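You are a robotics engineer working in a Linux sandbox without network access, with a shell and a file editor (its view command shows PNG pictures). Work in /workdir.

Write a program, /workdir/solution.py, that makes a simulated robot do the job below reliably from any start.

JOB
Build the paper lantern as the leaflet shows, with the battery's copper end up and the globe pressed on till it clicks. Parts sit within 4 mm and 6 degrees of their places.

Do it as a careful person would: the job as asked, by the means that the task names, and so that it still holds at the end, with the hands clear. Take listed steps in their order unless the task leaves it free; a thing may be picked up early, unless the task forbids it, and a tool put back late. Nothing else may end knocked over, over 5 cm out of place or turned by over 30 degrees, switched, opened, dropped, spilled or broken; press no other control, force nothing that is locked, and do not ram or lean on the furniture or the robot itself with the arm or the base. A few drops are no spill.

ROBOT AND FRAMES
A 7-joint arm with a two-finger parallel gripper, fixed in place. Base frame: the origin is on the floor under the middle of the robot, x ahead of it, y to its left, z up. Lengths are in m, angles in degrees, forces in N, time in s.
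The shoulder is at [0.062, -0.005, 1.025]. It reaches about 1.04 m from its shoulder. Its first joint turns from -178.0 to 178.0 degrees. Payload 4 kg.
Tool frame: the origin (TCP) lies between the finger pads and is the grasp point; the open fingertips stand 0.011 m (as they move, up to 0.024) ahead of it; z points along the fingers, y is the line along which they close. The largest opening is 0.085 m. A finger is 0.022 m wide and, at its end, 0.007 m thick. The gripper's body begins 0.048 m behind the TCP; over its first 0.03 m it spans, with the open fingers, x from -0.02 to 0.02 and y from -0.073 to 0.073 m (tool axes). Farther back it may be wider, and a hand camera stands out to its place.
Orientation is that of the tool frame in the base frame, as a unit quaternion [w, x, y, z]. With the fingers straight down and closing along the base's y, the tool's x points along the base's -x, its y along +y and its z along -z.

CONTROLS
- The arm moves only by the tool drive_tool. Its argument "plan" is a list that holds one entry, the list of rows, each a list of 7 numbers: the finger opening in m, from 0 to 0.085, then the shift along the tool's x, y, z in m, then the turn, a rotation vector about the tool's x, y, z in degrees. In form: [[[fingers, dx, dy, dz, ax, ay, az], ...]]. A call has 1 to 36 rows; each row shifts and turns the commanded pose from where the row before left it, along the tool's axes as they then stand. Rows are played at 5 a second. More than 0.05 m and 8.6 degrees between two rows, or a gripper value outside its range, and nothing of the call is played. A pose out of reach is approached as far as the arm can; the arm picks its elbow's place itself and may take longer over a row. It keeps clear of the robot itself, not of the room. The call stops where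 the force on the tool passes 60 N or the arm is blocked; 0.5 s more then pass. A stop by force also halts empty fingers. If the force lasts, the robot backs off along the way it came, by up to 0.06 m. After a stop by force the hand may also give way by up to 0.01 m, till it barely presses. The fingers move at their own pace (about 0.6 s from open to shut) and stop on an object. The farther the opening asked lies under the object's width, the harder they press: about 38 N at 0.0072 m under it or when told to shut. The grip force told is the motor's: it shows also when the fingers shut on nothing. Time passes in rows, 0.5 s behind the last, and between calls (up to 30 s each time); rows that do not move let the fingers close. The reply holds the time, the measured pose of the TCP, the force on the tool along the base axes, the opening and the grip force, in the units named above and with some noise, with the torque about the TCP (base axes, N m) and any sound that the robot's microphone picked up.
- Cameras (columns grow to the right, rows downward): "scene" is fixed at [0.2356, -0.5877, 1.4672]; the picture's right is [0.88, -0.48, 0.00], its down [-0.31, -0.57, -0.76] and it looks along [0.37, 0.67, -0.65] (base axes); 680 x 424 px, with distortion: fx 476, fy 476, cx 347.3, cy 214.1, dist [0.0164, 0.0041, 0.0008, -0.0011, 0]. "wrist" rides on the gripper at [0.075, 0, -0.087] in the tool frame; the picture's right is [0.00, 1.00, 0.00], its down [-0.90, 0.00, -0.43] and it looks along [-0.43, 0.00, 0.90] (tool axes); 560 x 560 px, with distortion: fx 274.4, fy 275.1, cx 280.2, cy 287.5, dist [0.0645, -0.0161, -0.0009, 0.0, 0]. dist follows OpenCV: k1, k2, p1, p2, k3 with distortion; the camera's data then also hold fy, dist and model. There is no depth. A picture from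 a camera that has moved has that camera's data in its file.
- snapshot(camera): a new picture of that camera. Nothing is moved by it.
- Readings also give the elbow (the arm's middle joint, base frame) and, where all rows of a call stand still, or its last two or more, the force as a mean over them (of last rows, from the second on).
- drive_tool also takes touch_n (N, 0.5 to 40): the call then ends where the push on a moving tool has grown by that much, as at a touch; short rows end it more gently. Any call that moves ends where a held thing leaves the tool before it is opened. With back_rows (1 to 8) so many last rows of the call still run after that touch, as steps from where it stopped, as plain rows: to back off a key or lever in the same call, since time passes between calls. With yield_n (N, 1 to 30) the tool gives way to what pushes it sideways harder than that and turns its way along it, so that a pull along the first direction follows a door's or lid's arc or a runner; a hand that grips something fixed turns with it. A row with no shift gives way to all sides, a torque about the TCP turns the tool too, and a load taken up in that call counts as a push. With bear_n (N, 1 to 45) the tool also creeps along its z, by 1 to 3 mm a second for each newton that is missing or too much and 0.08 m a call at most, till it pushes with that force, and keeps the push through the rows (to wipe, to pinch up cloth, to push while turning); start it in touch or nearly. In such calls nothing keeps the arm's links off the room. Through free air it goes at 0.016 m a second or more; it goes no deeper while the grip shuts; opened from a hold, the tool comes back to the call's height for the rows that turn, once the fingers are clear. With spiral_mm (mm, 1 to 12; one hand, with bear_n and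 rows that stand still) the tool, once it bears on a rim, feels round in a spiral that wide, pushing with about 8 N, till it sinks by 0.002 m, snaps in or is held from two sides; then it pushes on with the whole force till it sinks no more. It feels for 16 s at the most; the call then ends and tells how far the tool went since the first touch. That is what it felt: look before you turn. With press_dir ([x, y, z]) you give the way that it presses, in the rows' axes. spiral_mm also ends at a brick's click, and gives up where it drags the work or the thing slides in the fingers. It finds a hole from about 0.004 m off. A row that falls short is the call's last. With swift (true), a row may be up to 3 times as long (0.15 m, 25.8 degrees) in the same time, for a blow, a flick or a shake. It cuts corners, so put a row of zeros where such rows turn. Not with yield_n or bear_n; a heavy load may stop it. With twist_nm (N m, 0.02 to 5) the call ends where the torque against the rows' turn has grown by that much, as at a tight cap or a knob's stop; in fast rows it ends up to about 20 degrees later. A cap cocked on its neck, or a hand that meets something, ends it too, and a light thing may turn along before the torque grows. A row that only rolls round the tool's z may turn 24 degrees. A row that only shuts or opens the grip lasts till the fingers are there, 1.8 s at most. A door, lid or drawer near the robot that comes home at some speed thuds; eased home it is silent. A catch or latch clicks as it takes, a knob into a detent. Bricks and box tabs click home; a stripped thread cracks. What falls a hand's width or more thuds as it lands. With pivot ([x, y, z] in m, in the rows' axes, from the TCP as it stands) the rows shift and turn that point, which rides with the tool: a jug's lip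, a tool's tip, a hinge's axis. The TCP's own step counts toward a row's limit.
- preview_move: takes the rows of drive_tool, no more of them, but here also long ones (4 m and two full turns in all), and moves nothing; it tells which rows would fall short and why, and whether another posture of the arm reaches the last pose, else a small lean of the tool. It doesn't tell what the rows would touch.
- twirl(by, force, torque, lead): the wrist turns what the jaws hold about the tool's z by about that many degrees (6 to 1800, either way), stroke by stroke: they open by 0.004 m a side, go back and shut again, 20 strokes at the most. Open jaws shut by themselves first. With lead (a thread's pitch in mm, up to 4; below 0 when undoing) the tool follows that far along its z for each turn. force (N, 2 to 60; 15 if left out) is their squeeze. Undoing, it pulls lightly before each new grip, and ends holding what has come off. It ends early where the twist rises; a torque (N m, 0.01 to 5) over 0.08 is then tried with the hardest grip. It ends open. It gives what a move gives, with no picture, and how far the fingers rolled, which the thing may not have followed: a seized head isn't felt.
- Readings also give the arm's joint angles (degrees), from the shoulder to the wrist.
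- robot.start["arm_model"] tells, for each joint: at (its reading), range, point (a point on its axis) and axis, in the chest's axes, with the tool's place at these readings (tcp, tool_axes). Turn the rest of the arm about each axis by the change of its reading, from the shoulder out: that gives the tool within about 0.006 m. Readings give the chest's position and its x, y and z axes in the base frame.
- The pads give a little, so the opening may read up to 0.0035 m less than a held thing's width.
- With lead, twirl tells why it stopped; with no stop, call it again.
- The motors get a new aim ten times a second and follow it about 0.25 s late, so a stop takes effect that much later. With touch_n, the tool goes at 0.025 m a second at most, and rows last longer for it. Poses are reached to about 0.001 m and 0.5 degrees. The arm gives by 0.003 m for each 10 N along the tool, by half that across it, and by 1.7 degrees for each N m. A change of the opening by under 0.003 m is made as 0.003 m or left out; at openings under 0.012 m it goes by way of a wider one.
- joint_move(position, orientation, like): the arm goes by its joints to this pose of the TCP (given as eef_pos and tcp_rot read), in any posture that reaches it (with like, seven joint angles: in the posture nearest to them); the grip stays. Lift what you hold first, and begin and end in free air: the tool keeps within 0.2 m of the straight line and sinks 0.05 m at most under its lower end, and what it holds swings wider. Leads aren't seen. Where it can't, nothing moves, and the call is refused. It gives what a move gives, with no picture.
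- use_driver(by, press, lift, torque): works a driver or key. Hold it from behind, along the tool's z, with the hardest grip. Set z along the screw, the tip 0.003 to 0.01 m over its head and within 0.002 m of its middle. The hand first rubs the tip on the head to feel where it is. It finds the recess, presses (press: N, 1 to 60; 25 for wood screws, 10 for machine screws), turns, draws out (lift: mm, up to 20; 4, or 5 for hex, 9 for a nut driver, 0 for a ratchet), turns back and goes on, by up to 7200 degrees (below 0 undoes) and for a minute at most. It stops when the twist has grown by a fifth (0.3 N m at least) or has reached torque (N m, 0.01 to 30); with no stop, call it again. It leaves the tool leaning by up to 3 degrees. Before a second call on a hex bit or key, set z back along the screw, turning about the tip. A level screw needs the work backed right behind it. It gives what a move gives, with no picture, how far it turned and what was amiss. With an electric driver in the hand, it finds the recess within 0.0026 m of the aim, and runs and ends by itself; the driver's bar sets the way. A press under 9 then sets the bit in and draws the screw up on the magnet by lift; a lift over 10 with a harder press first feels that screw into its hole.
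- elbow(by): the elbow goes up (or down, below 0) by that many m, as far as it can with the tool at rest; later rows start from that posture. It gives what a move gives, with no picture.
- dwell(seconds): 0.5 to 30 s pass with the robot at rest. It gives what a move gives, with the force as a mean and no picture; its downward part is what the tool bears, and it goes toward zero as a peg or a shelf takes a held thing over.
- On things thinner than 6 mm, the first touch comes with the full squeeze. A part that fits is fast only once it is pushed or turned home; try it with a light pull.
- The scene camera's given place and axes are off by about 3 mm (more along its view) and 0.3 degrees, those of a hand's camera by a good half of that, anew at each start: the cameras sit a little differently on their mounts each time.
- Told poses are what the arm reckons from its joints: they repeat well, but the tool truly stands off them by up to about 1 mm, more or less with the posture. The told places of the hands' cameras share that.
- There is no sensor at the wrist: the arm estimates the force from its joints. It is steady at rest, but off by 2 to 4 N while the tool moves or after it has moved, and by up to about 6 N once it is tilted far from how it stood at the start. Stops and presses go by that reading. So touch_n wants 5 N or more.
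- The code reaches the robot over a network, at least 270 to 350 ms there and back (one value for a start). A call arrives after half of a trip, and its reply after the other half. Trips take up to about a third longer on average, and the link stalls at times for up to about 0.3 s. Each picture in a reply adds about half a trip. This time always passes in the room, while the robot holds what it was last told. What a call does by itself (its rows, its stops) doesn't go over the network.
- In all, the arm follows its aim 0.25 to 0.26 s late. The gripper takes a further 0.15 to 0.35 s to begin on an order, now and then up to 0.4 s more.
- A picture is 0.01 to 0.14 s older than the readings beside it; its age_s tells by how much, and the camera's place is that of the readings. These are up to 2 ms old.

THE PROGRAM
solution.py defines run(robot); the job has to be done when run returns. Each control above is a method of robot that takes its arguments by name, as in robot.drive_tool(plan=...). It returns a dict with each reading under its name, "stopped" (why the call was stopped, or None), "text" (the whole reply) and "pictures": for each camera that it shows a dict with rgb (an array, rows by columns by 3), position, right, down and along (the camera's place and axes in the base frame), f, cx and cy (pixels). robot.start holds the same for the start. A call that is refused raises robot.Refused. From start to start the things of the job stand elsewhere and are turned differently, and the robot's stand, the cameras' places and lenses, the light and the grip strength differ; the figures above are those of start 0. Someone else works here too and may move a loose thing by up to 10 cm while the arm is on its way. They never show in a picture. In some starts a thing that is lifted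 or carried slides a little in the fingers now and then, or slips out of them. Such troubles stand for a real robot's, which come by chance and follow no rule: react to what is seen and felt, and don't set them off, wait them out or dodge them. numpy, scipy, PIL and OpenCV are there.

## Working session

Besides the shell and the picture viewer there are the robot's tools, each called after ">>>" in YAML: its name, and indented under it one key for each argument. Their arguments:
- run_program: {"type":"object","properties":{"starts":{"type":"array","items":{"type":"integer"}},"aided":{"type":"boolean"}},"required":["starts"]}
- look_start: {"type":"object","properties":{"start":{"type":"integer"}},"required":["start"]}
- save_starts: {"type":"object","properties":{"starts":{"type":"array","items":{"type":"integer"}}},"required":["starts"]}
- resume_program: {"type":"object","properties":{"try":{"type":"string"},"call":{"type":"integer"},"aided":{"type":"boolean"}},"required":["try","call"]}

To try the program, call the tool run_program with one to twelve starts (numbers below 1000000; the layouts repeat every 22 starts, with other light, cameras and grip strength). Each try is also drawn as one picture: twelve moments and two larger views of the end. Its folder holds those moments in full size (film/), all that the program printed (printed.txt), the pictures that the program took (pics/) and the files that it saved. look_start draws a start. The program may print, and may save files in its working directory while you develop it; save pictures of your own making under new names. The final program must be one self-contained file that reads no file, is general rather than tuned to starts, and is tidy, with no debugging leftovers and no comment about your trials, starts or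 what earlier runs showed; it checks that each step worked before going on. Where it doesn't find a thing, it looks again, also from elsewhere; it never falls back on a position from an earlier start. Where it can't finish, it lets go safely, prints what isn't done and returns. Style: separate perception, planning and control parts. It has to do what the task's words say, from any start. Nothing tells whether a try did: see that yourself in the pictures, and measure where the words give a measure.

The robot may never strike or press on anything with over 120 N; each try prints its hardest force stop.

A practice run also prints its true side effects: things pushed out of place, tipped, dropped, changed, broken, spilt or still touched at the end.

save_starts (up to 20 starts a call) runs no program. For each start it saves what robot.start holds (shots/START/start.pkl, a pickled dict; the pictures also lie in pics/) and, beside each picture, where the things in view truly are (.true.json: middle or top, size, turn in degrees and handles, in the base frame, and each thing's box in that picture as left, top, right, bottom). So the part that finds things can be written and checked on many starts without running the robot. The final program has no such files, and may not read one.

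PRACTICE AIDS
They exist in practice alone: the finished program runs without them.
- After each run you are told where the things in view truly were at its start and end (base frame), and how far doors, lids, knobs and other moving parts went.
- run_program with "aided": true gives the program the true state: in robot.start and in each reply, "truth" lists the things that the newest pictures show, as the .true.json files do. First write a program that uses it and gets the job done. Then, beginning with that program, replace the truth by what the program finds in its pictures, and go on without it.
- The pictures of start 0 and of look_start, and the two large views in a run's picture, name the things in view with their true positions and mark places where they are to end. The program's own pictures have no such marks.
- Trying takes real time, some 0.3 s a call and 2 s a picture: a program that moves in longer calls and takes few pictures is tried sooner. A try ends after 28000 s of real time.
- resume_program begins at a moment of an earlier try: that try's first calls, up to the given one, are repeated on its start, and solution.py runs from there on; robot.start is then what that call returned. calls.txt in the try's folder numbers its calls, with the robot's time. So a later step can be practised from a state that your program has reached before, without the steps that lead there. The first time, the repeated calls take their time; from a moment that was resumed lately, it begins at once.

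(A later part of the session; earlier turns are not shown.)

```bash
cd /workdir && cat src/c_vision.py
```

```text
# ======================================================================================
# Perception
# ======================================================================================

def ramp(values, zero, one):
    return np.clip((values - zero) / (one - zero), 0, 1)


class Camera:
    """Where the wrist camera sits on the tool: as the robot tells it, and as calibrated."""

    def __init__(self, picture, tool):
        self.told = inverse(tool) @ self.told_pose(picture)
        self.drift = np.zeros(3)
        self.error = np.eye(4)

    @staticmethod
    def told_pose(picture):
        matrix = pose(picture["position"])
        matrix[:3, :3] = Rotation.from_matrix(np.c_[picture["right"], picture["down"], picture["along"]]).as_matrix()
        return matrix

    @property
    def mount(self):
        return self.told @ self.error

    def tie_to_tool(self, views):
        """Splits the told offset from the tool into the part that turns with it and the part that does not."""
        rows = np.vstack([np.c_[view.reading[:3, :3], np.eye(3)] for view in views] + [0.05 * np.eye(6)[3:]])
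        offsets = np.concatenate([view.told[:3, 3] - view.reading[:3, 3] for view in views] + [np.zeros(3)])
        self.told[:3, 3], self.drift = np.split(np.linalg.lstsq(rows, offsets, rcond=None)[0], 2)
        turns = Rotation.from_matrix([view.reading[:3, :3].T @ view.told[:3, :3] for view in views])
        self.told[:3, :3] = turns.mean().as_matrix()


class View:
    """One picture of the wrist camera, with what is needed to compare models with it."""

    def __init__(self, picture, camera, reading, opening):
        self.camera, self.reading, self.told = camera, reading, Camera.told_pose(picture)
        self.fingers = hand_shape(opening)
        self.focal = np.array([picture["f"], picture.get("fy", picture["f"])])
        self.centre = np.array([picture["cx"], picture["cy"]])
        self.lens = np.array(picture.get("dist", np.zeros(5)))
        self.image = picture["rgb"].astype(np.float32)
        self.light = cv2.GaussianBlur(255 * (self.image / 255) ** 1.8, (0, 0), 0.6)
        self.size = np.array(self.image.shape[1::-1])
        self.cache = {}
        self.locate()

    def locate(self):
        """Works out where the camera and the tool were, by the camera's present calibration."""
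        self.tool = pose(-self.camera.drift) @ self.told @ inverse(self.camera.told)
        self.pose = self.tool @ self.camera.mount
        self.eye = self.pose[:3, 3]

    def cover(self, held):
        """Takes note of a held thing, which hides what is behind it."""
        self.fingers = self.fingers.holding([held])

    def project(self, points):
        """Pixels of these points; those behind the camera fall far outside the picture."""
        local = ((points - self.eye).reshape(-1, 3) @ self.pose[:3, :3]).astype(np.float32).reshape(points.shape)
        flat = np.clip(local[..., :2] / np.maximum(local[..., 2:], 1e-4), -1.3, 1.3)
        x, y = flat[..., 0], flat[..., 1]
        k1, k2, p1, p2, k3 = self.lens
        r2 = x * x + y * y
        radial = 1 + r2 * (k1 + r2 * (k2 + r2 * k3))
        bent = np.stack([x * radial + 2 * p1 * x * y + p2 * (r2 + 2 * x * x),
                         y * radial + 2 * p2 * x * y + p1 * (r2 + 2 * y * y)], -1)
        return np.where(local[..., 2:] > 0.01, bent * self.focal + self.centre, -1000)

    def rays(self, pixels):
        """Directions, in the base frame, of these pixels."""
        flat = cv2.undistortPoints(((pixels - self.centre) / self.focal)[:, None], np.eye(3), self.lens)[:, 0]
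        return np.c_[flat, np.ones(len(flat))] @ self.pose[:3, :3].T

    def sample(self, layer, pixels):
        """A layer's values at these pixels, 0 outside the picture."""
        pixels = np.clip(np.rint(pixels).astype(int), 0, self.size - 1)
        return layer[pixels[..., 1], pixels[..., 0]]

    def remembered(self, key, make):
        if key not in self.cache:
            self.cache[key] = make()
        return self.cache[key]

    @property
    def open_sight(self):
        """1 where the picture looks past the hand, 0 on the hand and on the border."""
        def make():
            columns, rows = np.arange(2, self.size[0], 4), np.arange(2, self.size[1], 4)
            far = self.eye + self.rays(grid(columns, rows)[:, :2])
            covered = Thing(self.fingers, self.tool).hides(self.eye, far).reshape(len(columns), -1).T
            layer = cv2.resize(1 - covered.astype(np.float32), tuple(self.size), interpolation=cv2.INTER_NEAREST)
            return cv2.erode(layer, np.ones((7, 7)), borderValue=0)
        return self.remembered("open sight", make)

    def colour(self, name):
        """How well each pixel fits a colour (0 to 1), taking the bare table for neutral."""
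        def make():
            logs = np.log(cv2.GaussianBlur(self.image, (0, 0), 1.1) + 12)
            shades = np.dstack([logs.mean(2), logs[..., 0] - logs[..., 2], logs[..., 0] + logs[..., 2] - 2 * logs[..., 1]])
            seen = shades[::4, ::4][self.open_sight[::4, ::4] > 0]
            seen = seen[seen[:, 1] < np.percentile(seen[:, 1], 60)]
            light, warmth, pink = np.moveaxis(shades - np.median(seen[seen[:, 0] > np.median(seen[:, 0])], 0), 2, 0)
            neutral = ramp(np.abs(warmth - 0.05), 0.35, 0.2)
            fits = {"pale": ramp(light, -0.85, -0.5) * neutral * ramp(pink, 0.12, 0.06),
                    "white": ramp(light, -0.45, -0.15) * neutral,
                    "dark": np.maximum(ramp(light, -0.5, -0.85), ramp(pink, 0.06, 0.12)) * ramp(warmth, 0.9, 0.65),
                    "black": ramp(light, -0.8, -1.2),
                    "warm": ramp(warmth, 0.15, 0.4) * ramp(light, -1.6, -1.1),
                    "brass": ramp(warmth, 0.35, 0.65) * ramp(pink, -0.15, -0.35),
                    "wood": np.maximum(ramp(warmth, 0.25, 0.5), ramp(light, -1.0, -1.4)),
                    "blue": ramp(warmth, -0.15, -0.4),
                    "vivid": np.maximum(ramp(warmth, -0.5, -0.8), ramp(np.abs(pink), 0.6, 0.9))}
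            return {colour: layer.astype(np.float16) for colour, layer in fits.items()}
        return self.remembered("colours", make)[name]

    def grain(self, blur):
        """The edges' strength and doubled direction, as a complex layer, smeared by blur pixels."""
        def make():
            soft = np.sqrt(cv2.GaussianBlur(self.image, (0, 0), 0.85) + 12)
            slope = cv2.Scharr(soft, -1, 1, 0) / 32 + 1j * cv2.Scharr(soft, -1, 0, 1) / 32
            field = (slope * slope).sum(2) / ((np.abs(slope) ** 2).sum(2) + 0.25 ** 2)
            return cv2.GaussianBlur(field.real, (0, 0), blur) + 1j * cv2.GaussianBlur(field.imag, (0, 0), blur)
        return self.remembered(("grain", blur), make)

    def seams(self, smear):
        """How clearly a thin dark line runs across each pixel (0 to 1), smeared by so many rows."""
        def make():
            light = np.log(cv2.GaussianBlur(self.image.mean(2), (5, 3), 1.2, sigmaY=0.5) + 12)
            depth = np.minimum(np.roll(light, 2, 0), np.roll(light, -2, 0)) - light
            return cv2.dilate(ramp(depth, 0.01, 0.045), np.ones((1 + 2 * smear, 1)))
        return self.remembered(("seams", smear), make)

    def outline(self, thing, others=()):
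        """The edge points of a thing that this view shows: places, pixels, normals in the picture, weights."""
        eye = self.eye
        points, pieces = thing.edges(eye)
        pixels = self.project(points)
        along = (self.project(points + pieces / 20) - pixels) * 20
        keep = ((pixels > 4) & (pixels < self.size - 5)).all(1)
        for other in (thing, Thing(self.fingers, self.tool), *others):
            if keep.any() and other.near_sight(eye, points[keep]):
                keep[keep] = ~other.hides(eye, points[keep])
        stretch = np.linalg.norm(along[keep], axis=1, keepdims=True) + 1e-9
        return points[keep], pixels[keep], along[keep][:, ::-1] * [-1, 1] / stretch, np.minimum(1, stretch[:, 0] / 2)

    def shows(self, thing):
        """Whether enough of a thing is in sight to judge it."""
        return self.outline(thing)[3].sum() > 20

    def nearest_edges(self, pixels, normals, reach):
        """How far along its normal the nearest clear edge lies from each pixel, and its contrast."""
        offsets = np.arange(-reach - 1, reach + 1.01, 0.5)
        lines = pixels[:, None] + offsets[:, None] * normals[:, None]
        sideways = (normals[:, ::-1] * [-1, 1])[:, None]
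        profile = sum(cv2.remap(self.light, (lines + side * sideways).astype(np.float32), None, cv2.INTER_CUBIC,
                                borderMode=cv2.BORDER_REPLICATE) for side in (-1, 0, 1)) / 3
        slope = np.linalg.norm(profile[:, 2:] - profile[:, :-2], axis=2)
        before, here, after, offsets = slope[:, :-2], slope[:, 1:-1], slope[:, 2:], offsets[2:-2]
        peaks = here * ((here >= before) & (here > after))
        best = np.arange(len(pixels)), np.argmax(np.sqrt(peaks) * np.exp(-0.5 * (offsets / reach) ** 2), 1)
        bend = np.minimum(before - 2 * here + after, -1e-6)[best]
        contrast = peaks[best] / (1.8 * (profile.mean((1, 2)).clip(2) / 255) ** 0.45)
        return offsets[best[1]] + np.clip(0.25 * (before - after)[best] / bend, -0.5, 0.5), contrast

    def equations(self, thing, others, reach):
        """For each edge point: its place, its pixel error, the error's slope against a shift, and a weight."""
        points, pixels, normals, weights = self.outline(thing, others)
        if not len(points):
            return points, np.zeros(0), points, weights
        errors, contrast = self.nearest_edges(pixels, normals, reach)
        moved = self.project(points[:, None] + np.eye(3) * 0.1 * MM) - pixels[:, None]
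        return points, errors, (moved * normals[:, None]).sum(2) / (0.1 * MM), weights * ramp(contrast, 2.5, 10)


def twist_rows(points, slopes, frame):
    """Slopes of pixel errors against shifts along, and turns (per degree) about, a frame's axes."""
    axes = frame[:3, :3]
    return np.c_[slopes @ axes, np.radians(np.cross(points - frame[:3, 3], slopes) @ axes)]


def twist_of(matrix):
    return np.r_[matrix[:3, 3], turn_of(matrix)]


def robust_step(rows, errors, weights, spread, so_far, reach):
    """The change that best removes the errors, ignoring outliers and keeping within the expected spread."""
    change, prior = np.zeros(len(spread)), np.diag(spread ** -2.0)
    for scale in (reach, reach / 2, reach / 4, reach / 4):
        weighted = rows.T * weights / (1 + ((errors - rows @ change) / scale) ** 2)
        change = np.linalg.solve(weighted @ rows + prior, weighted @ errors - prior @ so_far)
    return change


def refine(thing, views, spread, others=(), pivot=None, expected=None):
    """The thing, moved so that its edges fit the views.

    spread tells how far it may be from the expected pose: along (mm) and about (degrees) the axes
    of pivot, a frame given in the thing's own.
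    """
    pivot = np.eye(4) if pivot is None else pivot
    home = inverse((thing.pose if expected is None else expected) @ pivot)
    spread = np.array(spread) * [MM, MM, MM, 1, 1, 1]
    for reach in (2.5, 2, 2, 1.5, 1.5):
        points, errors, slopes, weights = map(np.concatenate, zip(*(v.equations(thing, others, reach) for v in views)))
        weights = weights * 0.1 / (0.25 + (slopes ** 2).sum(1) * (0.3 * MM) ** 2)       # the model's errors do not average out
        frame = thing.pose @ pivot
        change = robust_step(twist_rows(points, slopes, frame), errors, weights, spread, twist_of(home @ frame), reach)
        thing = thing.at(frame @ pose(change[:3], change[3:]) @ inverse(pivot))
    return thing


def calibrate(camera, thing, views):
    """Finds the camera's mounting error from views of one level thing; returns the thing, refitted."""
    camera.tie_to_tool(views)
    camera.error = np.eye(4)
    spread = np.array([0.02, 0.02, 0.01, 0.01, 0.01, 5, 0.003, 0.003, 0.005, 0.4, 0.4, 0.4])
    home = inverse(thing.pose)
    for reach in (6, 5, 4, 3, 2, 2, 1.5, 1.5):
        rows, errors, weights = [], [], []
        for view in views:
            view.locate()
            points, error, slopes, weight = view.equations(thing, (), reach)
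            rows.append(np.c_[twist_rows(points, slopes, thing.pose), -twist_rows(points, slopes, view.pose)])
            errors.append(error)
            weights.append(weight)
        so_far = np.r_[twist_of(home @ thing.pose), twist_of(camera.error)]
        change = robust_step(*map(np.concatenate, (rows, errors, weights)), spread, so_far, reach)
        thing = thing.at(thing.pose @ pose(change[:3], change[3:6]))
        camera.error = camera.error @ pose(change[6:9], change[9:])
    for view in views:
        view.locate()
    return thing


def edge_match(thing, views, others=(), shifts=np.zeros((1, 3)), step=0.0006):
    """How well the thing's edges lie on the views' edges (-1 to 1), for each shift of it."""
    total, count = np.zeros(len(shifts)), 8.0
    for view in views:
        points, _, normals, weights = view.outline(thing, others)
        skip = 1 + len(points) * len(shifts) // 15000
        points, normals, weights = points[::skip], normals[::skip], weights[::skip] * skip
        smear = 0.6 * step * view.focal[0] / length(thing.place - view.eye)
        grain = view.sample(view.grain(0.5 if smear < 0.8 else 1.2 if smear < 1.8 else 2.4),
                            view.project(points + shifts[:, None]))
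        total += (grain * (normals @ [1, -1j]) ** 2).real @ weights
        count += weights.sum()
    return total / count


def colour_share(name, points, views):
    """For each point, the mean fit to a colour in the views that show it, and the number of these views."""
    agree, seen = 0.0, 0.0
    for view in views:
        pixels = view.project(points)
        sight = view.sample(view.open_sight, pixels)
        agree, seen = agree + sight * view.sample(view.colour(name), pixels), seen + sight
    return agree / np.maximum(seen, 1), seen


def colour_match(thing, views, shifts=np.zeros((1, 3))):
    """How well the thing's coloured spots agree with the views (0 to 1), for each shift of it."""
    product, (first_name, first_spots) = np.ones(len(shifts)), thing.stance.spots[0]
    hopeful = colour_share(first_name, carry(thing.pose, first_spots[[0, len(first_spots) // 2]]) + shifts[:, None], views)[0].max(1) > 0.1
    for name, spots in thing.stance.spots:
        share, seen = colour_share(name, carry(thing.pose, spots) + shifts[hopeful, None], views)
        product[hopeful] *= 0.05 + 0.95 * (share * seen).sum(1) / (seen.sum(1) + 0.2 * len(spots))
        hopeful &= product >= 0.1 * product[hopeful].max(initial=0)
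    return hopeful * product ** (1 / len(thing.stance.spots))


def best_nearby(thing, views, others, turns, shifts, step, doubts=0.0):
    """The best match among these changes of the thing's pose (in its own frame), each with all the shifts.

    doubts, by turn and shift, are taken off the scores.
< truncated lines 279-408 >
...e(ends[:, 0], ends[:, 1], 9, axis=1)
    for view in views:
        across = np.cross(ends[:, 1] - ends[:, 0], ends[:, 0] - view.eye)
        across /= np.linalg.norm(across, axis=1, keepdims=True)
        across *= 0.009 * (np.abs(across[:, 2:]) + np.hypot(across[:, :1], across[:, 1:2]))
        pixels = view.project(np.stack([lines - across[:, None], lines + across[:, None]]))
        normals = np.exp(-2j * np.angle((pixels[..., -1, :] - pixels[..., 0, :]) @ [1j, -1]))
        sight = view.sample(view.open_sight, pixels)
        total += ((sight * view.sample(view.grain(1.2), pixels)).mean(2) * normals).real.min(0)
        seen += sight.mean((0, 2))
    return total / seen


def search_lying_post(views, table, others, count=12):
    """The best place of a post that has fallen over, and its score."""
    places, relief = table.places(0.004), table.relief(others)
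    places = places[table.margin(places) > 0]
    places = places[colour_share("warm", places + UP * (relief(places)[:, None] + 0.009), views)[0] > 0.15]
    ends = np.vstack([bars_at(places, spin(angle)[:3, 0], relief) for angle in range(0, 180, 4)])
    ends = ends[colour_share("warm", 0.8 * ends + 0.2 * ends[:, ::-1], views)[0].min(1) > 0.15]
    scores = np.concatenate([bar_match(some, views) for some in np.array_split(ends, 1 + len(ends) // 20000)])
    best = None, 0.0
    for _ in range(min(count, len(ends))):
        foot, top = ends[scores.argmax()]
        lying = pose(foot, (0, 0, bearing(top - foot))) @ pose(turn=(0, np.degrees(np.arccos((top - foot)[2] / (2 * POST.radius))), 0))
        thing, score = settle(Thing(BAR, lying), views, others, 0.016, 4)
        if min(other.distance(thing.skin()).min() for other in others) > -0.005:
            best = max(best, (Thing(POST, thing.pose), score), key=lambda entry: entry[1])
        scores[np.linalg.norm(ends - [foot, top], axis=2).max(1) < 0.025] = -1
    return best


def find_bottles(views, table):
    """Other people's things near the work, told by their vivid colours."""
    places = table.places(0.01)
    shares = [colour_share("vivid", places + UP * height, views) for height in (0.02, 0.05, 0.08)]
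    vivid = np.min([share * (seen > 0) for share, seen in shares], 0)
    places, bottles = places[vivid > 0.55], []
    while len(places):
        near = np.linalg.norm(places[:, None] - places, axis=2) < 0.025
        index = near.sum(1).argmax()
        if near[index].sum() < 4:
            break
        bottles.append(Thing(BOTTLE, pose(places[near[index]].mean(0))))
        places = places[bottles[-1].distance(places) > 0.002]
    return bottles


def fit_standing(part, views, others):
    """The best fit of a post or panel that stands in a slot, where a panel can lean, and its score."""
    pivot, shifts = seat_at(0, 0, 10), grid(steps(0.002, 0.0005), steps(0.002, 0.0005))
    leans = [pivot @ pose(turn=(lean, 0, 0)) @ inverse(pivot) for lean in steps(6.5 * (part.shape is PANEL), 0.3)]
    start = best_nearby(part, views, others, leans, shifts, 0.0006, 30 * np.linalg.norm(shifts, axis=1))
    fit = refine(start, views, (0.7, 0.7, 0.3, 0.5 if part.shape is PANEL else 0.1, 0.1, 1), others, pivot)
    return fit, edge_match(fit, views, others)[0]


def fit_perched(part, views, others):
    """The best fit of a part that may have caught on the rim of its seat (where it is given), and its score."""
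    tilts = [(0, 0), (4, 0), (-4, 0), (0, 4), (0, -4)]
    turns = [pose(turn=(*tilt, 0)) @ spin(angle) for tilt in tilts for angle in steps(6, 2)]
    shifts = grid(steps(0.003, 0.0015), steps(0.003, 0.0015), np.arange(0.003, 0.013, 0.0015))
    fit = refine(best_nearby(part, views, others, turns, shifts, 0.0015), views, (1.5, 1.5, 1.5, 1.5, 1.5, 1.5), others)
    return fit, edge_match(fit, views, others)[0]


def held_match(thing, view, shifts=np.zeros((1, 3)), step=0.0006):
    """How well the edges and the seams of a held thing fit a view, for each shift of it."""
    seams = view.sample(view.seams(round(step / 0.0006)), view.project(carry(thing.pose, thing.shape.seams) + shifts[:, None]))
    return edge_match(thing, [view], (), shifts, step) + 0.12 * seams.sum(1)


def fit_held(held, expected, view):
    """The best fit of a held thing (placed in the tool frame), its score, and whether it has slid between the pads.

    It may have shifted along the pads, most likely downward, and turned as far as its play allows.
    """
    tool, thing, play = view.tool, held.at(view.tool @ expected), np.array(held.shape.play)
    pivot, sinking = inverse(expected) @ pose((0, 0, 0.012)), tool[:3, ::2] @ (-thing.pose[:3, 2] @ tool[:3, ::2])
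    ways = np.array([np.cross(tool[:3, 1], sinking), tool[:3, 1], sinking / length(sinking)])
    turn, turn_reach, offset, reach = np.zeros(3), play, np.array([0, 0, 0.006]), np.array([0.006, 0, 0.0072])
    for step in (0.0012, 0.0006):
        angle = np.degrees(step / held.shape.radius)
        angles = turn + grid(*(steps(most, angle) for most in turn_reach))
        offsets = offset + grid(*(steps(most, step) for most in reach))
        turned = [thing.pose @ pivot @ pose(turn=(roll, swing, 0)) @ inverse(pivot) @ spin(twist) for roll, swing, twist in angles]
        doubts = (np.minimum(25 * np.abs(offsets), [0.08, 0, 0.04]).sum(1)
                  + np.minimum(np.abs(angles) @ [0.01, 0.025, 0.005], 0.12)[:, None])
        scores = np.array([held_match(thing.at(each), view, offsets @ ways, step) for each in turned]) - doubts
        row, place = np.unravel_index(scores.argmax(), scores.shape)
        turn, turn_reach, offset, reach = angles[row], np.minimum(play, angle), offsets[place], step * np.array([1, 0.5, 1.5])
    fits = [refine(thing.at(start), [view], (shift, 0.3, shift, *(0.3 + share * play[:2]), 0.5 + play[2] / 8), (), pivot)
            for start, shift, share in ((thing.pose, 0.5, 0.06), (pose(offset @ ways) @ turned[row], 1.2, 0.15))]
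    stayed, slid = (held_match(fit, view)[0] for fit in fits)
    distance, angle = gap(thing.pose @ pivot, fits[1].pose @ pivot)
    better = bool(slid > stayed + 0.01 + 0.75 * doubts[row, place])
    return held.at(inverse(tool) @ fits[better].pose), max(stayed, slid), better and (distance > 0.0016 or angle > 1.6)


class Member(Thing):
    """A part in the lantern, placed in the base's frame: where it is (pose) and where it belongs (seat)."""

    def __init__(self, shape, seat):
        super().__init__(shape, seat)
        self.seat = seat


class Scene:
    """What is known to be where: the lantern as far as it is built, the loose parts and the things to keep off."""

    def __init__(self):
        self.table, self.lantern = None, Thing(BASE.holding([]), pose(UP * ROUGH_TABLE))
        self.loose, self.stands, self.bottles = [], [], []
        self.footprints = np.zeros((0, 3))      # where things have stood, so that there surely is table

    def begin(self, table, base):
        self.table, self.lantern.pose = table, base.pose

    def things(self, *without):
        return [thing for thing in (self.lantern, *self.loose, *self.stands, *self.bottles) if thing not in without]

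    def open_seats(self, joint):
        """The seats of this kind of part, in the base's frame, that are still empty."""
        taken = [member.seat for member in self.built(joint.shape)]
        return [seat for seat in joint.seats if all(gap(seat, other)[0] > 0.01 for other in taken)]

    def waiting(self, shape):
        return [part for part in self.loose if part.shape is shape]

    def built(self, shape):
        return [member for member in self.lantern.shape.members if member.shape is shape]

    def lacking(self, held=None):
        """The kinds of parts of which one is neither in the lantern, nor in the hand, nor known to lie anywhere."""
        return [joint.shape for joint in LEAFLET if len(joint.seats) > len(self.built(joint.shape))
                + len(self.waiting(joint.shape)) + (held is not None and held.shape is joint.shape)]

    def update(self, views):
        """Checks all things against views of the whole table, and forgets those that are not where they were."""
        self.bottles = find_bottles(views, self.table)
        if not self.confirm(self.lantern, views):
            found, score = search(self.lantern.shape, views, self.table)
            if score > SURE:
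                self.lantern.pose = min(BASE.twins(found.pose), key=lambda twin: gap(twin, self.lantern.pose)[1])
        for things in (self.stands, self.loose):
            things[:] = [thing for thing in things if self.confirm(thing, views) or not any(view.shows(thing) for view in views)]

    def seek(self, views, held):
        """Searches the stands and the table for the parts that are lacking, the large ones first."""
        for shape in (FRAME, LID, PANEL, POST, HOLDER, GLOBE, BATTERY):
            if shape in RACKS and shape in self.lacking(held):
                self.seek_in_stand(shape, views)
            if shape in self.lacking(held) and shape is not PANEL:
                thing, score = search(shape, views, self.table, self.things())
                if score > SURE + 0.06 * (shape is POST):
                    self.loose.append(thing)
        self.footprints = np.vstack([self.footprints] + [thing.skin() for thing in self.things()])

    def seek_fallen(self, views, held):
        """Searches for a lacking part where only a fall can have put it: in the seats that are next, or lying about."""
        joint = next(joint for joint in LEAFLET if self.open_seats(joint))
        for seat in self.open_seats(joint):
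            if joint.shape in self.lacking(held):
                self.seek_in_seat(Member(joint.shape, seat), views)
        if POST in self.lacking(held):
            post, score = search_lying_post(views, self.table, self.things())
            if score > SURE + 0.1 and self.confirm(post, views, any_way_round=True):
                self.loose.append(post)

    def seek_in_seat(self, member, views):
        score, perched = self.judge(member, views)
        if score > SURE + 0.12:
            self.lantern.shape.members.append(member)
        elif perched:
            self.loose.append(perched)

    def stand_for(self, shape):
        return next((stand for stand in self.stands if stand.shape is RACKS[shape][0]), None)

    def empty_slots(self, shape):
        """The poses in which a post or a panel would stand in the slots in which none is known."""
        stand = shape in RACKS and self.stand_for(shape)
        slots = [stand.pose @ seat_at(x, 0, 6) @ spin(RACKS[shape][2]) for x in SLOTS] if stand else []
        return [slot for slot in slots if all(gap(slot, part.pose)[0] > 0.015 for part in self.waiting(shape))]

    def seek_in_stand(self, shape, views):
        if not self.stand_for(shape):
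            stand, rack, _ = RACKS[shape]
            found, score = max((search(model, views, self.table, self.things()) for model in (rack, stand)[:1 + bool(self.built(shape))]),
                               key=lambda entry: entry[1])
            if score > SURE:
                self.stands.append(Thing(stand, found.pose))
        parts = [Thing(shape, slot) for slot in self.empty_slots(shape)]
        self.loose += parts
        self.loose = [part for part in self.loose if part not in parts or self.confirm(part, views, True)]

    def confirm(self, part, views, any_way_round=False):
        """Refits a thing near where it was, a post with its grooves any way round if asked. False if it is not there."""
        turns = [np.eye(4)]
        if any_way_round and part.shape is POST:
            end_for_end = [] if part.is_upright else [pose(2 * POST.middle, (180, 0, 0))]
            turns = [flip @ spin(angle) for flip in turns + end_for_end for angle in QUARTERS]
        fitter = fit_standing if part.shape in RACKS and part.is_upright else fit_resting
        fit, score = max((fitter(part.at(part.pose @ turn), views, self.things(part)) for turn in turns), key=lambda entry: entry[1])
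        if score > SURE:
            part.pose = fit.pose
        return score > SURE

    def beside(self, member):
        """All the things but this part of the lantern."""
        rest = BASE.holding(other for other in self.lantern.shape.members if other is not member)
        return [Thing(rest, self.lantern.pose), *self.things(self.lantern)]

    def confirm_member(self, member, views):
        """Refits a part in the lantern. Returns its score, 0 if it is not in its place."""
        base, others = self.lantern.pose, self.beside(member)
        shifts = grid(steps(0.0015, 0.0005), steps(0.0015, 0.0005))
        start = best_nearby(member.at(base @ member.pose), views, others, [np.eye(4)], shifts, 0.0006, 50 * np.linalg.norm(shifts, axis=1))
        fit = refine(start, views, (0.5, 0.5, 0.3, 0.3, 0.3, 1), others, expected=base @ member.seat)
        distance, angle = gap(base @ member.seat, fit.pose)
        score = edge_match(fit, views, others)[0]
        if score < SURE or distance > 0.003 or angle > 4:
            return 0.0
        member.pose = inverse(base) @ fit.pose
        return score

    def judge(self, member, views):
        """The score of a part in its seat (0 if it is not home), and the part as it lies if it is caught on the rim."""
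        home = member.at(self.lantern.pose @ member.seat)
        sights = [view.eye - carry(home.pose, home.shape.top) for view in views]
        views = [view for view, sight in zip(views, sights) if length(sight[:2]) > 0.3 * sight[2]]     # from above, no height shows
        if not views:
            return 0.0, None
        score = self.confirm_member(member, views)
        if member.shape in (FRAME, LID):        # the others go in so deep that it is felt
            fit, other_score = fit_perched(home, views, self.beside(member))
            if other_score > max(score + 0.06, SURE + 0.1) and fit.middle[2] > home.middle[2] + 0.002:
                return 0.0, fit
        return score, None

    def guides(self, joint, seat):
        """The parts in the lantern that guide another one into this seat."""
        return [member for member in self.built(joint.guide) if length((member.seat - seat)[:2, 3]) < 0.09]

    def mouth(self, joint, seat):
        """The seat in the base frame, shifted and turned as far as the tops of its guides are off their places."""
        guides = self.guides(joint, seat)
        if not guides:
            return self.lantern.pose @ seat
        rim = circle(joint.guide.halves[:, 0].max(), 2 * joint.guide.middle[2])
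        due, true = (np.vstack([carry(at, rim) for at in poses]) @ [1, 1j, 0]
                     for poses in ([guide.seat for guide in guides], [guide.pose for guide in guides]))
        turn = np.angle(np.vdot(due - due.mean(), true - true.mean()))
        shift = true.mean() - due.mean() * np.exp(1j * turn)
        return self.lantern.pose @ pose((shift.real, shift.imag, 0), (0, 0, np.degrees(turn))) @ seat
```

```bash
cd /workdir && sed -n 275,412p src/c_vision.py
```

```text
def best_nearby(thing, views, others, turns, shifts, step, doubts=0.0):
    """The best match among these changes of the thing's pose (in its own frame), each with all the shifts.

    doubts, by turn and shift, are taken off the scores.
    """
    scores = np.array([edge_match(thing.at(thing.pose @ turn), views, others, shifts, step) for turn in turns]) - doubts
    turn, shift = np.unravel_index(scores.argmax(), scores.shape)
    return thing.at(pose(shifts[shift]) @ thing.pose @ turns[turn])


SURE = 0.36                             # the least score of a thing that is really there
ROUGH_TABLE = 0.74                      # the table's height, till it has been measured


def upright_pivot(thing):
    """The frame, in the thing's own, that has its middle for origin and the base frame's axes."""
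    return inverse(thing.pose) @ pose(thing.middle)


def resting_spread(thing, shift, turn):
    """How far a resting thing may be off along and about its upright pivot's axes. A lying post may rest on anything."""
    return (shift, shift, 2, 2, 2, turn) if thing.shape in (POST, BAR) and not thing.is_upright else (shift, shift, 0.3, 0.01, 0.01, turn)


def settle(thing, views, others=(), reach=0.008, swing=8.0):
    """The best fit of a thing that rests on the table within reach and swing of this pose, and its score."""
    if thing.shape.folds == 0 and abs(thing.pose[2, 2]) > 0.99:
        swing = 0
    clearest = sorted(views, key=lambda view: -view.outline(thing, others)[3].sum())[:5]
    while reach > 0.003:
        pivot, step = upright_pivot(thing), np.clip(reach / 6, 0.0015, 0.005)
        angle = np.degrees(step / thing.shape.radius)
        turns = [pivot @ spin(turn) @ inverse(pivot) for turn in steps(swing, angle)]
        thing = best_nearby(thing, clearest, others, turns, grid(steps(reach, step), steps(reach, step)), step)
        reach, swing = 1.5 * step, min(swing, angle)
    thing = refine(thing, views, resting_spread(thing, 3, 3), others, upright_pivot(thing))
    return thing, edge_match(thing, views, others)[0]


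def fit_resting(thing, views, others):
    """The fit of a thing on the table, and its score. It has stayed put unless a place nearby fits clearly better."""
    shifts = grid(steps(0.0015, 0.0005), steps(0.0015, 0.0005))
    start = best_nearby(thing, views, others, [np.eye(4)], shifts, 0.0006, 30 * np.linalg.norm(shifts, axis=1))
    stayed = refine(start, views, resting_spread(thing, 0.7, 1), others, upright_pivot(thing), thing.pose)
    score = edge_match(stayed, views, others)[0]
    moved, moved_score = settle(thing, views, others) if score < 0.6 else (stayed, score)
    return (moved, moved_score) if moved_score > score + 0.1 else (stayed, score)


class Area:
    """The convex hull of some points, seen from above."""

    def __init__(self, points):
        self.sides = ConvexHull(points[:, :2]).equations

    def margin(self, points):
        """How far each point lies inside."""
        return -(points[:, :2] @ self.sides[:, :2].T + self.sides[:, 2]).max(1)


class Table(Area):
    """The table's top: its height, and its rough outline as the hull of the large pale areas at that height."""

    def __init__(self, views, height):
        self.height = height
        xs, ys = 0.65 + steps(0.45, 0.005), steps(0.75, 0.005)
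        cells = grid(xs, ys, [height])
        pale = (colour_share("pale", cells, views)[0] > 0.7).astype(np.uint8).reshape(len(xs), len(ys))
        _, labels, sizes, _ = cv2.connectedComponentsWithStats(cv2.morphologyEx(pale, cv2.MORPH_OPEN, np.ones((3, 3))))
        large = (pale > 0) & (labels > 0) & (sizes[labels, cv2.CC_STAT_AREA] > 250)
        if not large.any():
            raise Trouble("the table is not to be seen")
        super().__init__(cells[large.ravel()])

    def places(self, step):
        places = grid(0.62 + steps(0.4, step), steps(0.65, step), [self.height])
        return places[self.margin(places) > -0.05]

    def relief(self, things):
        """A function that tells how high the low things (base, stands, frame, lid) stand on the table at given points."""
        xs, ys = 0.62 + steps(0.5, 0.003), steps(0.75, 0.003)
        cells, heights = grid(xs, ys, [self.height]), np.zeros(len(xs) * len(ys))
        for thing, height in itertools.product(things, (0.012, 0.020, 0.027)):
            near = np.flatnonzero(np.linalg.norm((cells - thing.middle)[:, :2], axis=1) < 1.5 * thing.shape.radius)
            under = near[thing.distance(cells[near] + UP * (height - 0.003)) < 0.003]
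            heights[under] = np.maximum(heights[under], height)
        return lambda points: heights.reshape(len(xs), -1)[tuple(np.rint((points[..., :2] - cells[0, :2]) / 0.003).astype(int).T)].T


def search(shape, views, table, others=(), count=6):
    """The best place of a shape that rests on the table in any of its attitudes, and its score."""
    step = np.clip(shape.radius / 5, 0.005, 0.010)
    reach = 0.035 if shape in (POST_RACK, PANEL_RACK) else 1.5 * step
    places, best = table.places(step), (None, 0.0)
    for other in others:
        places = places[other.distance(places + UP * 0.013) > 0.008]
    for attitude in [attitude for stance in shape.stances if stance.spots for attitude in stance.attitudes]:
        turns = [spin(angle) @ attitude for angle in shape.headings(attitude, 1.5 * step)]
        scores = np.array([colour_match(Thing(shape, turn), views, places) for turn in turns])
        if len(turns) == 1:     # a round thing shows little colour from above, but its outline is quickly tried
            hopeful = np.flatnonzero(scores[0] > 0.5 * scores.max())
            for some in np.array_split(hopeful, 1 + len(hopeful) // 150):
                outline = edge_match(Thing(shape, pose(places[some[0]]) @ turns[0]), views, (), places[some] - places[some[0]], step)
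                scores[0, some] += outline.clip(0)
        for _ in range(count):
            turn, index = np.unravel_index(scores.argmax(), scores.shape)
            swing = 180 / max(shape.folds, 2) if attitude[2, 2] > 0.99 else 20
            thing, score = settle(Thing(shape, pose(places[index]) @ turns[turn]), views, others, reach, swing)
            if 0.25 < score < 0.6:
                thing, score = max((thing, score), settle(thing, views, others, reach, swing), key=lambda entry: entry[1])
            if all(other.distance(thing.middle - UP * [[0], [0.5]] * (thing.middle[2] - table.height)).min() > 0 for other in others):
                best = max(best, (thing, score * colour_match(thing, views)[0] ** 0.5), key=lambda entry: entry[1])
            scores[:, np.linalg.norm(places - places[index], axis=1) < reach + step] = 0
            if best[1] > 0.53:
                return best
    return best


def bars_at(places, way, relief):
    """The ends of posts that lie along a way at these places: on the table, on low things, or from one to the other."""
    spans = np.linspace(0.005, POST.radius, 6)
    behind, ahead = (relief(places[:, None] + side * spans[:, None] * way) for side in (-1, 1))
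    slopes = ((ahead[:, None] - behind[:, :, None]) / (spans[:, None] + spans)).reshape(len(places), -1)
    heights = np.repeat(behind, len(spans), 1) + slopes * np.repeat(spans, len(spans))
    best = np.arange(len(places)), heights.argmax(1)
    axes = way + slopes[best][:, None] * UP
    middles, axes = places + (heights[best][:, None] + 0.009) * UP, axes / np.linalg.norm(axes, axis=1, keepdims=True)
    return np.stack([middles - POST.radius * axes, middles + POST.radius * axes], 1)


def bar_match(ends, views):
    """How well both long sides of lying posts, given by their ends, lie on the views' edges."""
    total, seen = 0.0, 0.5
    lines = np.linspace(ends[:, 0], ends[:, 1], 9, axis=1)
    for view in views:
        across = np.cross(ends[:, 1] - ends[:, 0], ends[:, 0] - view.eye)
        across /= np.linalg.norm(across, axis=1, keepdims=True)
        across *= 0.009 * (np.abs(across[:, 2:]) + np.hypot(across[:, :1], across[:, 1:2]))
```

```bash
cd /workdir && cat src/d_plan.py src/e_control.py
```

```text
# ======================================================================================
# Planning
# ======================================================================================

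def line(start, end, step, turn):
    distance, angle = gap(start, end)
    count = max(1, int(np.ceil(max(distance / step, angle / turn))))
    return [blend(start, end, (index + 1) / count) for index in range(count)]


MOST_NOD = 108                          # how far the hand is bent against the forearm at the most


class Reach:
    """The arm as two links and a ball wrist, with the elbow up."""

    def __init__(self, start):
        model, chest = start["arm_model"], np.array(start["chest position"])
        shoulder, elbow, wrist = (np.array(model["point"][index]) for index in (1, 3, 5))
        self.shoulder = chest + [*model["point"][0][:2], shoulder[2]]
        self.upper, self.fore, self.hand = length(elbow - shoulder), length(wrist - elbow), length(model["tcp"] - wrist)

    def wrist(self, tool):
        return tool[:3, 3] - self.hand * tool[:3, 2] - self.shoulder

    def slack(self, tool):
        """By how much the arm could stretch farther."""
        return self.upper + self.fore - length(self.wrist(tool))

    def forearm(self, tool):
        """The forearm's frame (z along it), and the angles of the joints that lead up to it."""
        wrist = self.wrist(tool)
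        bend = np.arccos(np.clip((wrist @ wrist - self.upper ** 2 - self.fore ** 2) / (2 * self.upper * self.fore), -1, 1))
        dip = np.arctan2(np.hypot(*wrist[:2]), wrist[2]) - np.arctan2(self.fore * np.sin(bend),
                                                                     self.upper + self.fore * np.cos(bend))
        frame = spin(bearing(wrist)) @ pose(turn=(0, np.degrees(dip + bend), 0))
        return frame[:3, :3], [bearing(wrist), np.degrees(dip), 0, np.degrees(bend)]

    def joints(self, tool):
        frame, angles = self.forearm(tool)
        local = frame.T @ tool[:3, :3]
        twist, nod, roll = bearing(local[:, 2]), lean_of(local), bearing(local[2] * [-1, 1, 1])
        return np.array([*angles, -twist, nod, wrapped(180 - roll)])

    def strain(self, tool):
        """How awkward a pose is for the arm: 0 in comfort, infinite out of reach."""
        slack, wrist = self.slack(tool), self.wrist(tool)
        if slack < 0.012 or np.hypot(*wrist[:2]) < 0.2 or length(wrist) < 0.27:
            return np.inf
        twist, nod, roll = np.abs(self.joints(tool)[4:])
        if nod > MOST_NOD or nod < 15 or roll > 160 or twist > 120:
            return np.inf
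        excesses = np.array([0.05 - slack, 0.28 - np.hypot(*wrist[:2]), roll - 110, 30 - nod, twist - 90])
        return excesses.clip(0) @ [12, 4, 0.01, 0.03, 0.01]

    def within(self, tool, slack=0.015):
        """The pose, tilted outward, drawn toward the robot or pushed from it as far as the arm needs."""
        for _ in range(30):
            if self.joints(tool)[5] < MOST_NOD + 1:
                break
            axis = np.cross(tool[:3, 2], self.forearm(tool)[0][:, 2]) @ tool[:3, :3]
            tool = tool @ pose(turn=axis / length(axis))
        wrist = self.wrist(tool)
        radius = np.hypot(*wrist[:2])
        farthest = np.sqrt(max((self.upper + self.fore - slack) ** 2 - wrist[2] ** 2, 0.04))
        return pose(wrist * [1, 1, 0] * (np.clip(radius, 0.2, farthest) / radius - 1)) @ tool


class Grasp:
    """The tool's pose in a part's frame, the part's width there, and the fingers' opening on their way to it."""

    def __init__(self, hold, width, opening):
        self.hold, self.width, self.opening = hold, width, opening
        self.is_for_mounting = False


@functools.lru_cache(None)
def hand_skin(opening):
    return np.vstack([hand_shape(opening).skin(), WRIST.skin()])


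class Planner:
    """Chooses grasps, places and ways that the arm can reach and that keep clear of things."""

    def __init__(self, reach, scene):
        self.reach, self.scene = reach, scene

    @staticmethod
    def clearance(points, things, limit=0.03):
        """The least distance between the points and the things, counted up to limit."""
        least = limit
        for thing in things:
            near = points[np.linalg.norm(points[:, :2] - thing.middle[:2], axis=1) < 1.5 * thing.shape.radius + limit]
            near = near[near[:, 2] < thing.place[2] + 0.2 + limit]
            least = thing.distance(near).min(initial=least) if len(near) else least
        return least

    def ceiling(self):
        """The height above which nothing is in the way."""
        return max(self.scene.lantern.place[2] + 0.156, self.scene.lantern.skin()[:, 2].max()) + 0.02

    def climb(self, tool, body, ceiling):
        """The poses from tool straight up, as far as the reach lets it be straight, till the body is over the ceiling."""
        rise = max(0.0, ceiling - carry(tool, body)[:, 2].min())
        return [self.reach.within(raised(tool, height)) for height in np.linspace(0, rise, 2 + int(rise / 0.02))[1:]]

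    def route(self, start, end, body):
        """The poses from start up and across, and those down to end. The wrist rolls the way that its range allows."""
        ceiling = self.ceiling()
        up, down = self.climb(start, body, ceiling), self.climb(end, body, ceiling)[::-1]
        first, last = up[-1], down[0]
        headings = [bearing(self.reach.wrist(tool)) + wrapped(bearing(tool[:, 1]) + 90 - bearing(self.reach.wrist(tool)))
                    for tool in (first, last)]
        rest = [tool.copy() for tool in (first, last)]
        for tool, heading in zip(rest, headings):
            tool[:3, :3] = spin(-heading)[:3, :3] @ tool[:3, :3]
        distance, angle = gap(*rest)
        count, across = 1 + int(max(distance / 0.035, (angle + abs(headings[1] - headings[0])) / 7)), []
        for share in np.linspace(0, 1, count + 1)[1:-1]:
            tool = blend(*rest, share)
            tool[:3, :3] = spin(np.interp(share, (0, 1), headings))[:3, :3] @ tool[:3, :3]
            across.append(self.reach.within(raised(tool, max(0.0, ceiling - carry(tool, body)[:, 2].min()))))
        return up + across + down[:1], down[1:] + [end]

    def viewpoint(self, place, turn, height, aside):
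        """A pose in which the camera sees a place from about that height above the table, and that far aside."""
        heading = bearing(place - self.reach.shoulder) + turn
        tool = pointing((*place[:2], self.scene.table.height + height - 0.09), heading, 10 + 50 * aside)
        return self.reach.within(pose(tool[:3, 0] * [1, 1, 0] * (aside - 0.05)) @ tool, 0.04)

    def grasps(self, part):
        """All the grasps of a part that come from above and keep the fingertips off the table, as (cost, grasp)."""
        found, backs = [], (0.0, 0.003, 0.006) if part.is_upright else (0.0, 0.003, 0.006, 0.009, 0.013)
        for frame, width in part.stance.grips:
            if abs((part.pose @ frame)[2, 1]) > 0.2:
                continue
            tips = grid((-0.0115, 0.0115), (-width / 2 - 0.015, width / 2 + 0.015), [fingertip(width)])
            for tilt, back in itertools.product(range(-180, 180, 5), backs):
                hold = frame @ pose(turn=(0, tilt, 0)) @ pose((0, 0, 0.011 - fingertip(width) - back))
                if (part.pose @ hold)[2, 2] < -0.3 and carry(part.pose @ hold, tips)[:, 2].min() > self.scene.table.height + 0.002:
                    cost = 60 * back + 15 * abs(frame[2, 3] - part.stance.grips[0][0][2, 3])
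                    found += [(cost, Grasp(hold, width, width + 0.014)), (cost + 2, Grasp(hold, width, width + 0.008))]
        return found

    def awkwardness(self, tool):
        tilt = 180 - lean_of(tool)
        return self.reach.strain(tool) + tilt / 40 + (tilt / 60) ** 2 if tilt < 67 else np.inf

    def crowding(self, tool, opening, load, others, ceiling):
        """The cost of coming near other things on the way down to a pose, infinite if there is no way."""
        hand = hand_skin(round(opening, 3))
        if carry(tool, hand)[:, 2].min() < self.scene.table.height + 0.002:
            return np.inf
        cost, lantern = 0.0, [thing for thing in others if thing is self.scene.lantern]
        others = [thing for thing in others if thing not in lantern]
        for step in [tool] + self.climb(tool, np.vstack([hand, load]), ceiling):
            aside = length(step[:2, 3] - tool[:2, 3]) + 0.002 * gap(step, tool)[1]
            room = self.clearance(carry(step, hand), others)
            if aside > 0.0005:
                room = min(room, self.clearance(carry(step, load), others + lantern) + 0.002)
            if min(room, self.clearance(carry(step, hand), lantern)) < 0.001:
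                return np.inf
            cost = max(cost, 70 * (0.015 - room) + 2000 * max(0.0, 0.003 - room) + 10 * aside)
        return cost

    def best_seat(self, part, grasp, seats, ceiling, budget=np.inf):
        """The cheapest of these (cost, pose) seats for a part held by this grasp, as (cost, pose)."""
        load, best = carry(inverse(grasp.hold), part.shape.skin()), (budget, None)
        options = [(cost + self.awkwardness(seat @ grasp.hold), seat) for cost, seat in seats]
        for cost, seat in sorted(options, key=lambda entry: entry[0])[:40]:
            if cost >= best[0]:
                break
            cost += self.crowding(seat @ grasp.hold, grasp.opening, load, self.scene.things(part), ceiling)
            best = (cost, seat) if cost < best[0] else best
        return best

    def transfer(self, part, seats):
        """The best grasp for bringing a part to one of these (cost, pose) seats, or None."""
        ceiling, best, best_cost = self.ceiling(), None, np.inf
        options = [(cost + self.awkwardness(part.pose @ grasp.hold), grasp) for cost, grasp in self.grasps(part)]
        for cost, grasp in sorted(options, key=lambda entry: entry[0]):
            if cost >= best_cost:
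                break
            if part.shape.distance(carry(grasp.hold, hand_skin(round(grasp.opening, 3)))).min() < 0.001:
                continue
            load = carry(inverse(grasp.hold), part.shape.skin())
            cost += self.crowding(part.pose @ grasp.hold, grasp.opening, load, self.scene.things(part), ceiling)
            if cost < best_cost:
                more, seat = self.best_seat(part, grasp, seats, ceiling, best_cost - cost)
                if seat is not None:
                    best, best_cost = grasp, cost + more
        return best

    def free_spots(self, part, room, keep_free=(), count=14):
        """Places on the table with this much room round them, as (cost, place), well apart from each other."""
        places = self.scene.table.places(0.01)
        spans = np.linalg.norm((places - self.reach.shoulder)[:, :2], axis=1)
        free = np.min([thing.distance(places + UP * 0.012) for thing in (*self.scene.things(part), *keep_free)], 0)
        costs = 20 * np.maximum(0, room + 0.04 - free) + 2 * np.abs(spans - 0.53) + 0.5 * np.abs(places[:, 1])
        costs[(free < room) | (Area(self.scene.footprints).margin(places) < room / 2) | (spans > 0.68)] = np.inf
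        spots = []
        while len(spots) < count and costs.min() < np.inf:
            spots.append((costs.min(), places[costs.argmin()]))
            costs[np.linalg.norm(places - spots[-1][1], axis=1) < 0.045] = np.inf
        return spots

    def standing_seats(self, part):
        """Ways to stand a part on the table, as (cost, pose), off the base's way to the building place."""
        lantern, room = self.scene.lantern, 1.2 * part.shape.halves[:, :2].max() + 0.018
        way = [lantern.at(step) for step in line(lantern.pose, self.building_place(part), 0.02, 10)]
        return [(cost, pose(place) @ spin(angle)) for cost, place in self.free_spots(part, room, way) for angle in ALL_ROUND]

    def lying_seats(self, part):
        """Ways to lay a lying part elsewhere, as (cost, pose), by how well it can then be taken for standing it up."""
        table, others, firm = self.scene.table, self.scene.things(part), Area(self.scene.footprints)
        level = part.stance.attitudes[0] @ spin(180 - bearing(part.pose[2]))        # with the same side up as now
        halfway = [(cost, grasp) for cost, grasp in self.grasps(part.at(raised(level, table.height))) if abs(lean_of(grasp.hold) - 130) < 1]
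        halfway = [grasp for cost, grasp in halfway if cost < min(cost for cost, _ in halfway) + 0.001]
        spots, ceiling, seats = self.free_spots(part, min(part.shape.radius, 0.032) + 0.015, count=8), self.ceiling(), []
        for (cost, place), angle, grasp in itertools.product(spots, range(0, 360, 30), halfway):
            laid = part.at(pose(place) @ spin(angle) @ level)
            if self.clearance(laid.skin(), others) > 0.012 and firm.margin(laid.skin()).min() > -0.01:
                seats.append(self.best_seat(part, grasp, [(cost, laid.pose)], ceiling))
        return [(cost, seat) for cost, seat in seats if seat is not None]

    def building_place(self, *ignored):
        """Where to slide the lantern so that the arm reaches over all its seats."""
        lantern, others = self.scene.lantern, self.scene.things(self.scene.lantern, *ignored)
        outline = np.array([(x, y, 12) for x in steps(78, 6) for y in steps(78, 6) if max(abs(x), abs(y)) > 77]) * MM
        room_now, options = self.clearance(carry(lantern.pose, outline), others), []
        for shift, turn in itertools.product(grid(steps(0.25, 0.01), steps(0.12, 0.01)), steps(24, 12)):
            span = length((lantern.place + shift - self.reach.shoulder)[:2])
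            if 0.42 < span:
                options.append((30 * max(0.0, span - 0.565) + length(shift) + abs(turn) / 600, shift, turn))
        best, best_cost, firm = lantern.pose, np.inf, Area(self.scene.footprints)
        for cost, shift, turn in sorted(options, key=lambda entry: entry[0]):
            if cost >= best_cost:
                break
            target = pose(shift) @ lantern.pose @ spin(turn)
            points = carry(target, outline)
            cost += 12 * (0.03 - self.clearance(points, others))
            if cost < best_cost and firm.margin(points).min() > -0.03 and all(
                    self.clearance(carry(step, outline), others) > min(0.008, room_now - 0.001)
                    for step in line(lantern.pose, target, 0.01, 5)[::-1]):
                best, best_cost = target, cost
        return best


# ======================================================================================
# Control
# ======================================================================================

class Arm:
    """Moves the tool and keeps track of the pose that it was last told to take (aim)."""

    def __init__(self, robot):
        self.robot = robot
        self._note(robot.start)
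        self.aim, self.width = self.pose.copy(), min(0.085, self.opening)
        self.camera = Camera(robot.start["pictures"]["wrist"], self.pose)

    def _note(self, reply):
        w, x, y, z = reply["tcp_rot"]
        self.pose = pose(reply["eef_pos"], np.degrees(Rotation.from_quat([x, y, z, w]).as_rotvec()))
        self.opening, self.force = reply["opening"], np.array(reply["force"])
        self.joints, self.text, self.stopped = np.array(reply["joint angles"]), reply["text"], reply["stopped"]

    def _call(self, name, **arguments):
        try:
            return getattr(self.robot, name)(**arguments)
        except self.robot.Refused as refusal:
            raise Trouble(f"the robot refused a move ({refusal})") from refusal

    def follow(self, path, rest=0, **options):
        """Plays these poses, one a row, and then rests for so many rows. False if it ended early."""
        path = [step for a, b in zip([self.aim, *path], path) for step in line(a, b, 0.045, 8)] + [path[-1]] * rest
        for first in range(0, len(path), 36):
            part = [self.aim] + path[first:first + 36]
            rows = [[self.width, *map(float, twist_of(inverse(a) @ b))] for a, b in zip(part, part[1:])]
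            self._note(self._call("drive_tool", plan=[rows], **options))
            if self.stopped or "out of reach" in self.text:
                passed = [blend(a, b, share) for a, b in zip(part, part[1:]) for share in np.linspace(0, 1, 9)]
                self.aim = min(passed, key=lambda other: np.dot(gap(other, self.pose), (1, 0.002)))
                return False
            self.aim = part[-1]
        return True

    def move(self, target, step=0.03, turn=6.0, rest=0, **options):
        """Goes straight to a pose, by at most step and turn a row."""
        return self.follow(line(self.aim, target, step, turn), rest, **options)

    def jump(self, target, like):
        """Goes to a pose by the joints, into the posture like."""
        x, y, z, w = map(float, Rotation.from_matrix(target[:3, :3]).as_quat())
        self._note(self._call("joint_move", position=target[:3, 3].tolist(), orientation=[w, x, y, z], like=like.tolist()))
        self.aim = self.pose.copy() if self.stopped else target

    def feel_round(self):
        """Bears down on a rim and feels round in a small spiral till the held thing sinks in."""
        self._note(self._call("drive_tool", plan=[[[self.width] + [0.0] * 6] * 2], bear_n=8, spiral_mm=3,
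                              press_dir=(-self.aim[2, :3]).tolist()))
        self.anchor()

    def grip(self, width):
        self.width = float(width)
        self.follow([self.aim])

    def look(self):
        picture = self._call("snapshot", camera="wrist")["pictures"]["wrist"]
        return View(picture, self.camera, self.pose, self.opening)

    def anchor(self):
        """Takes the pose that the free tool has come to rest in for its aim, since the two drift apart."""
        self.aim = self.pose.copy()

    @property
    def lag(self):
        """How far the tool stands above its aim, held up by what it bears on."""
        return self.pose[2, 3] - self.aim[2, 3]

    @property
    def swivel(self):
        """How far the elbow has drifted to one side."""
        return abs(self.joints[2])

    @property
    def clicked(self):
        return any(sound in self.text.partition("heard:")[2] for sound in ("snap", "click"))
```

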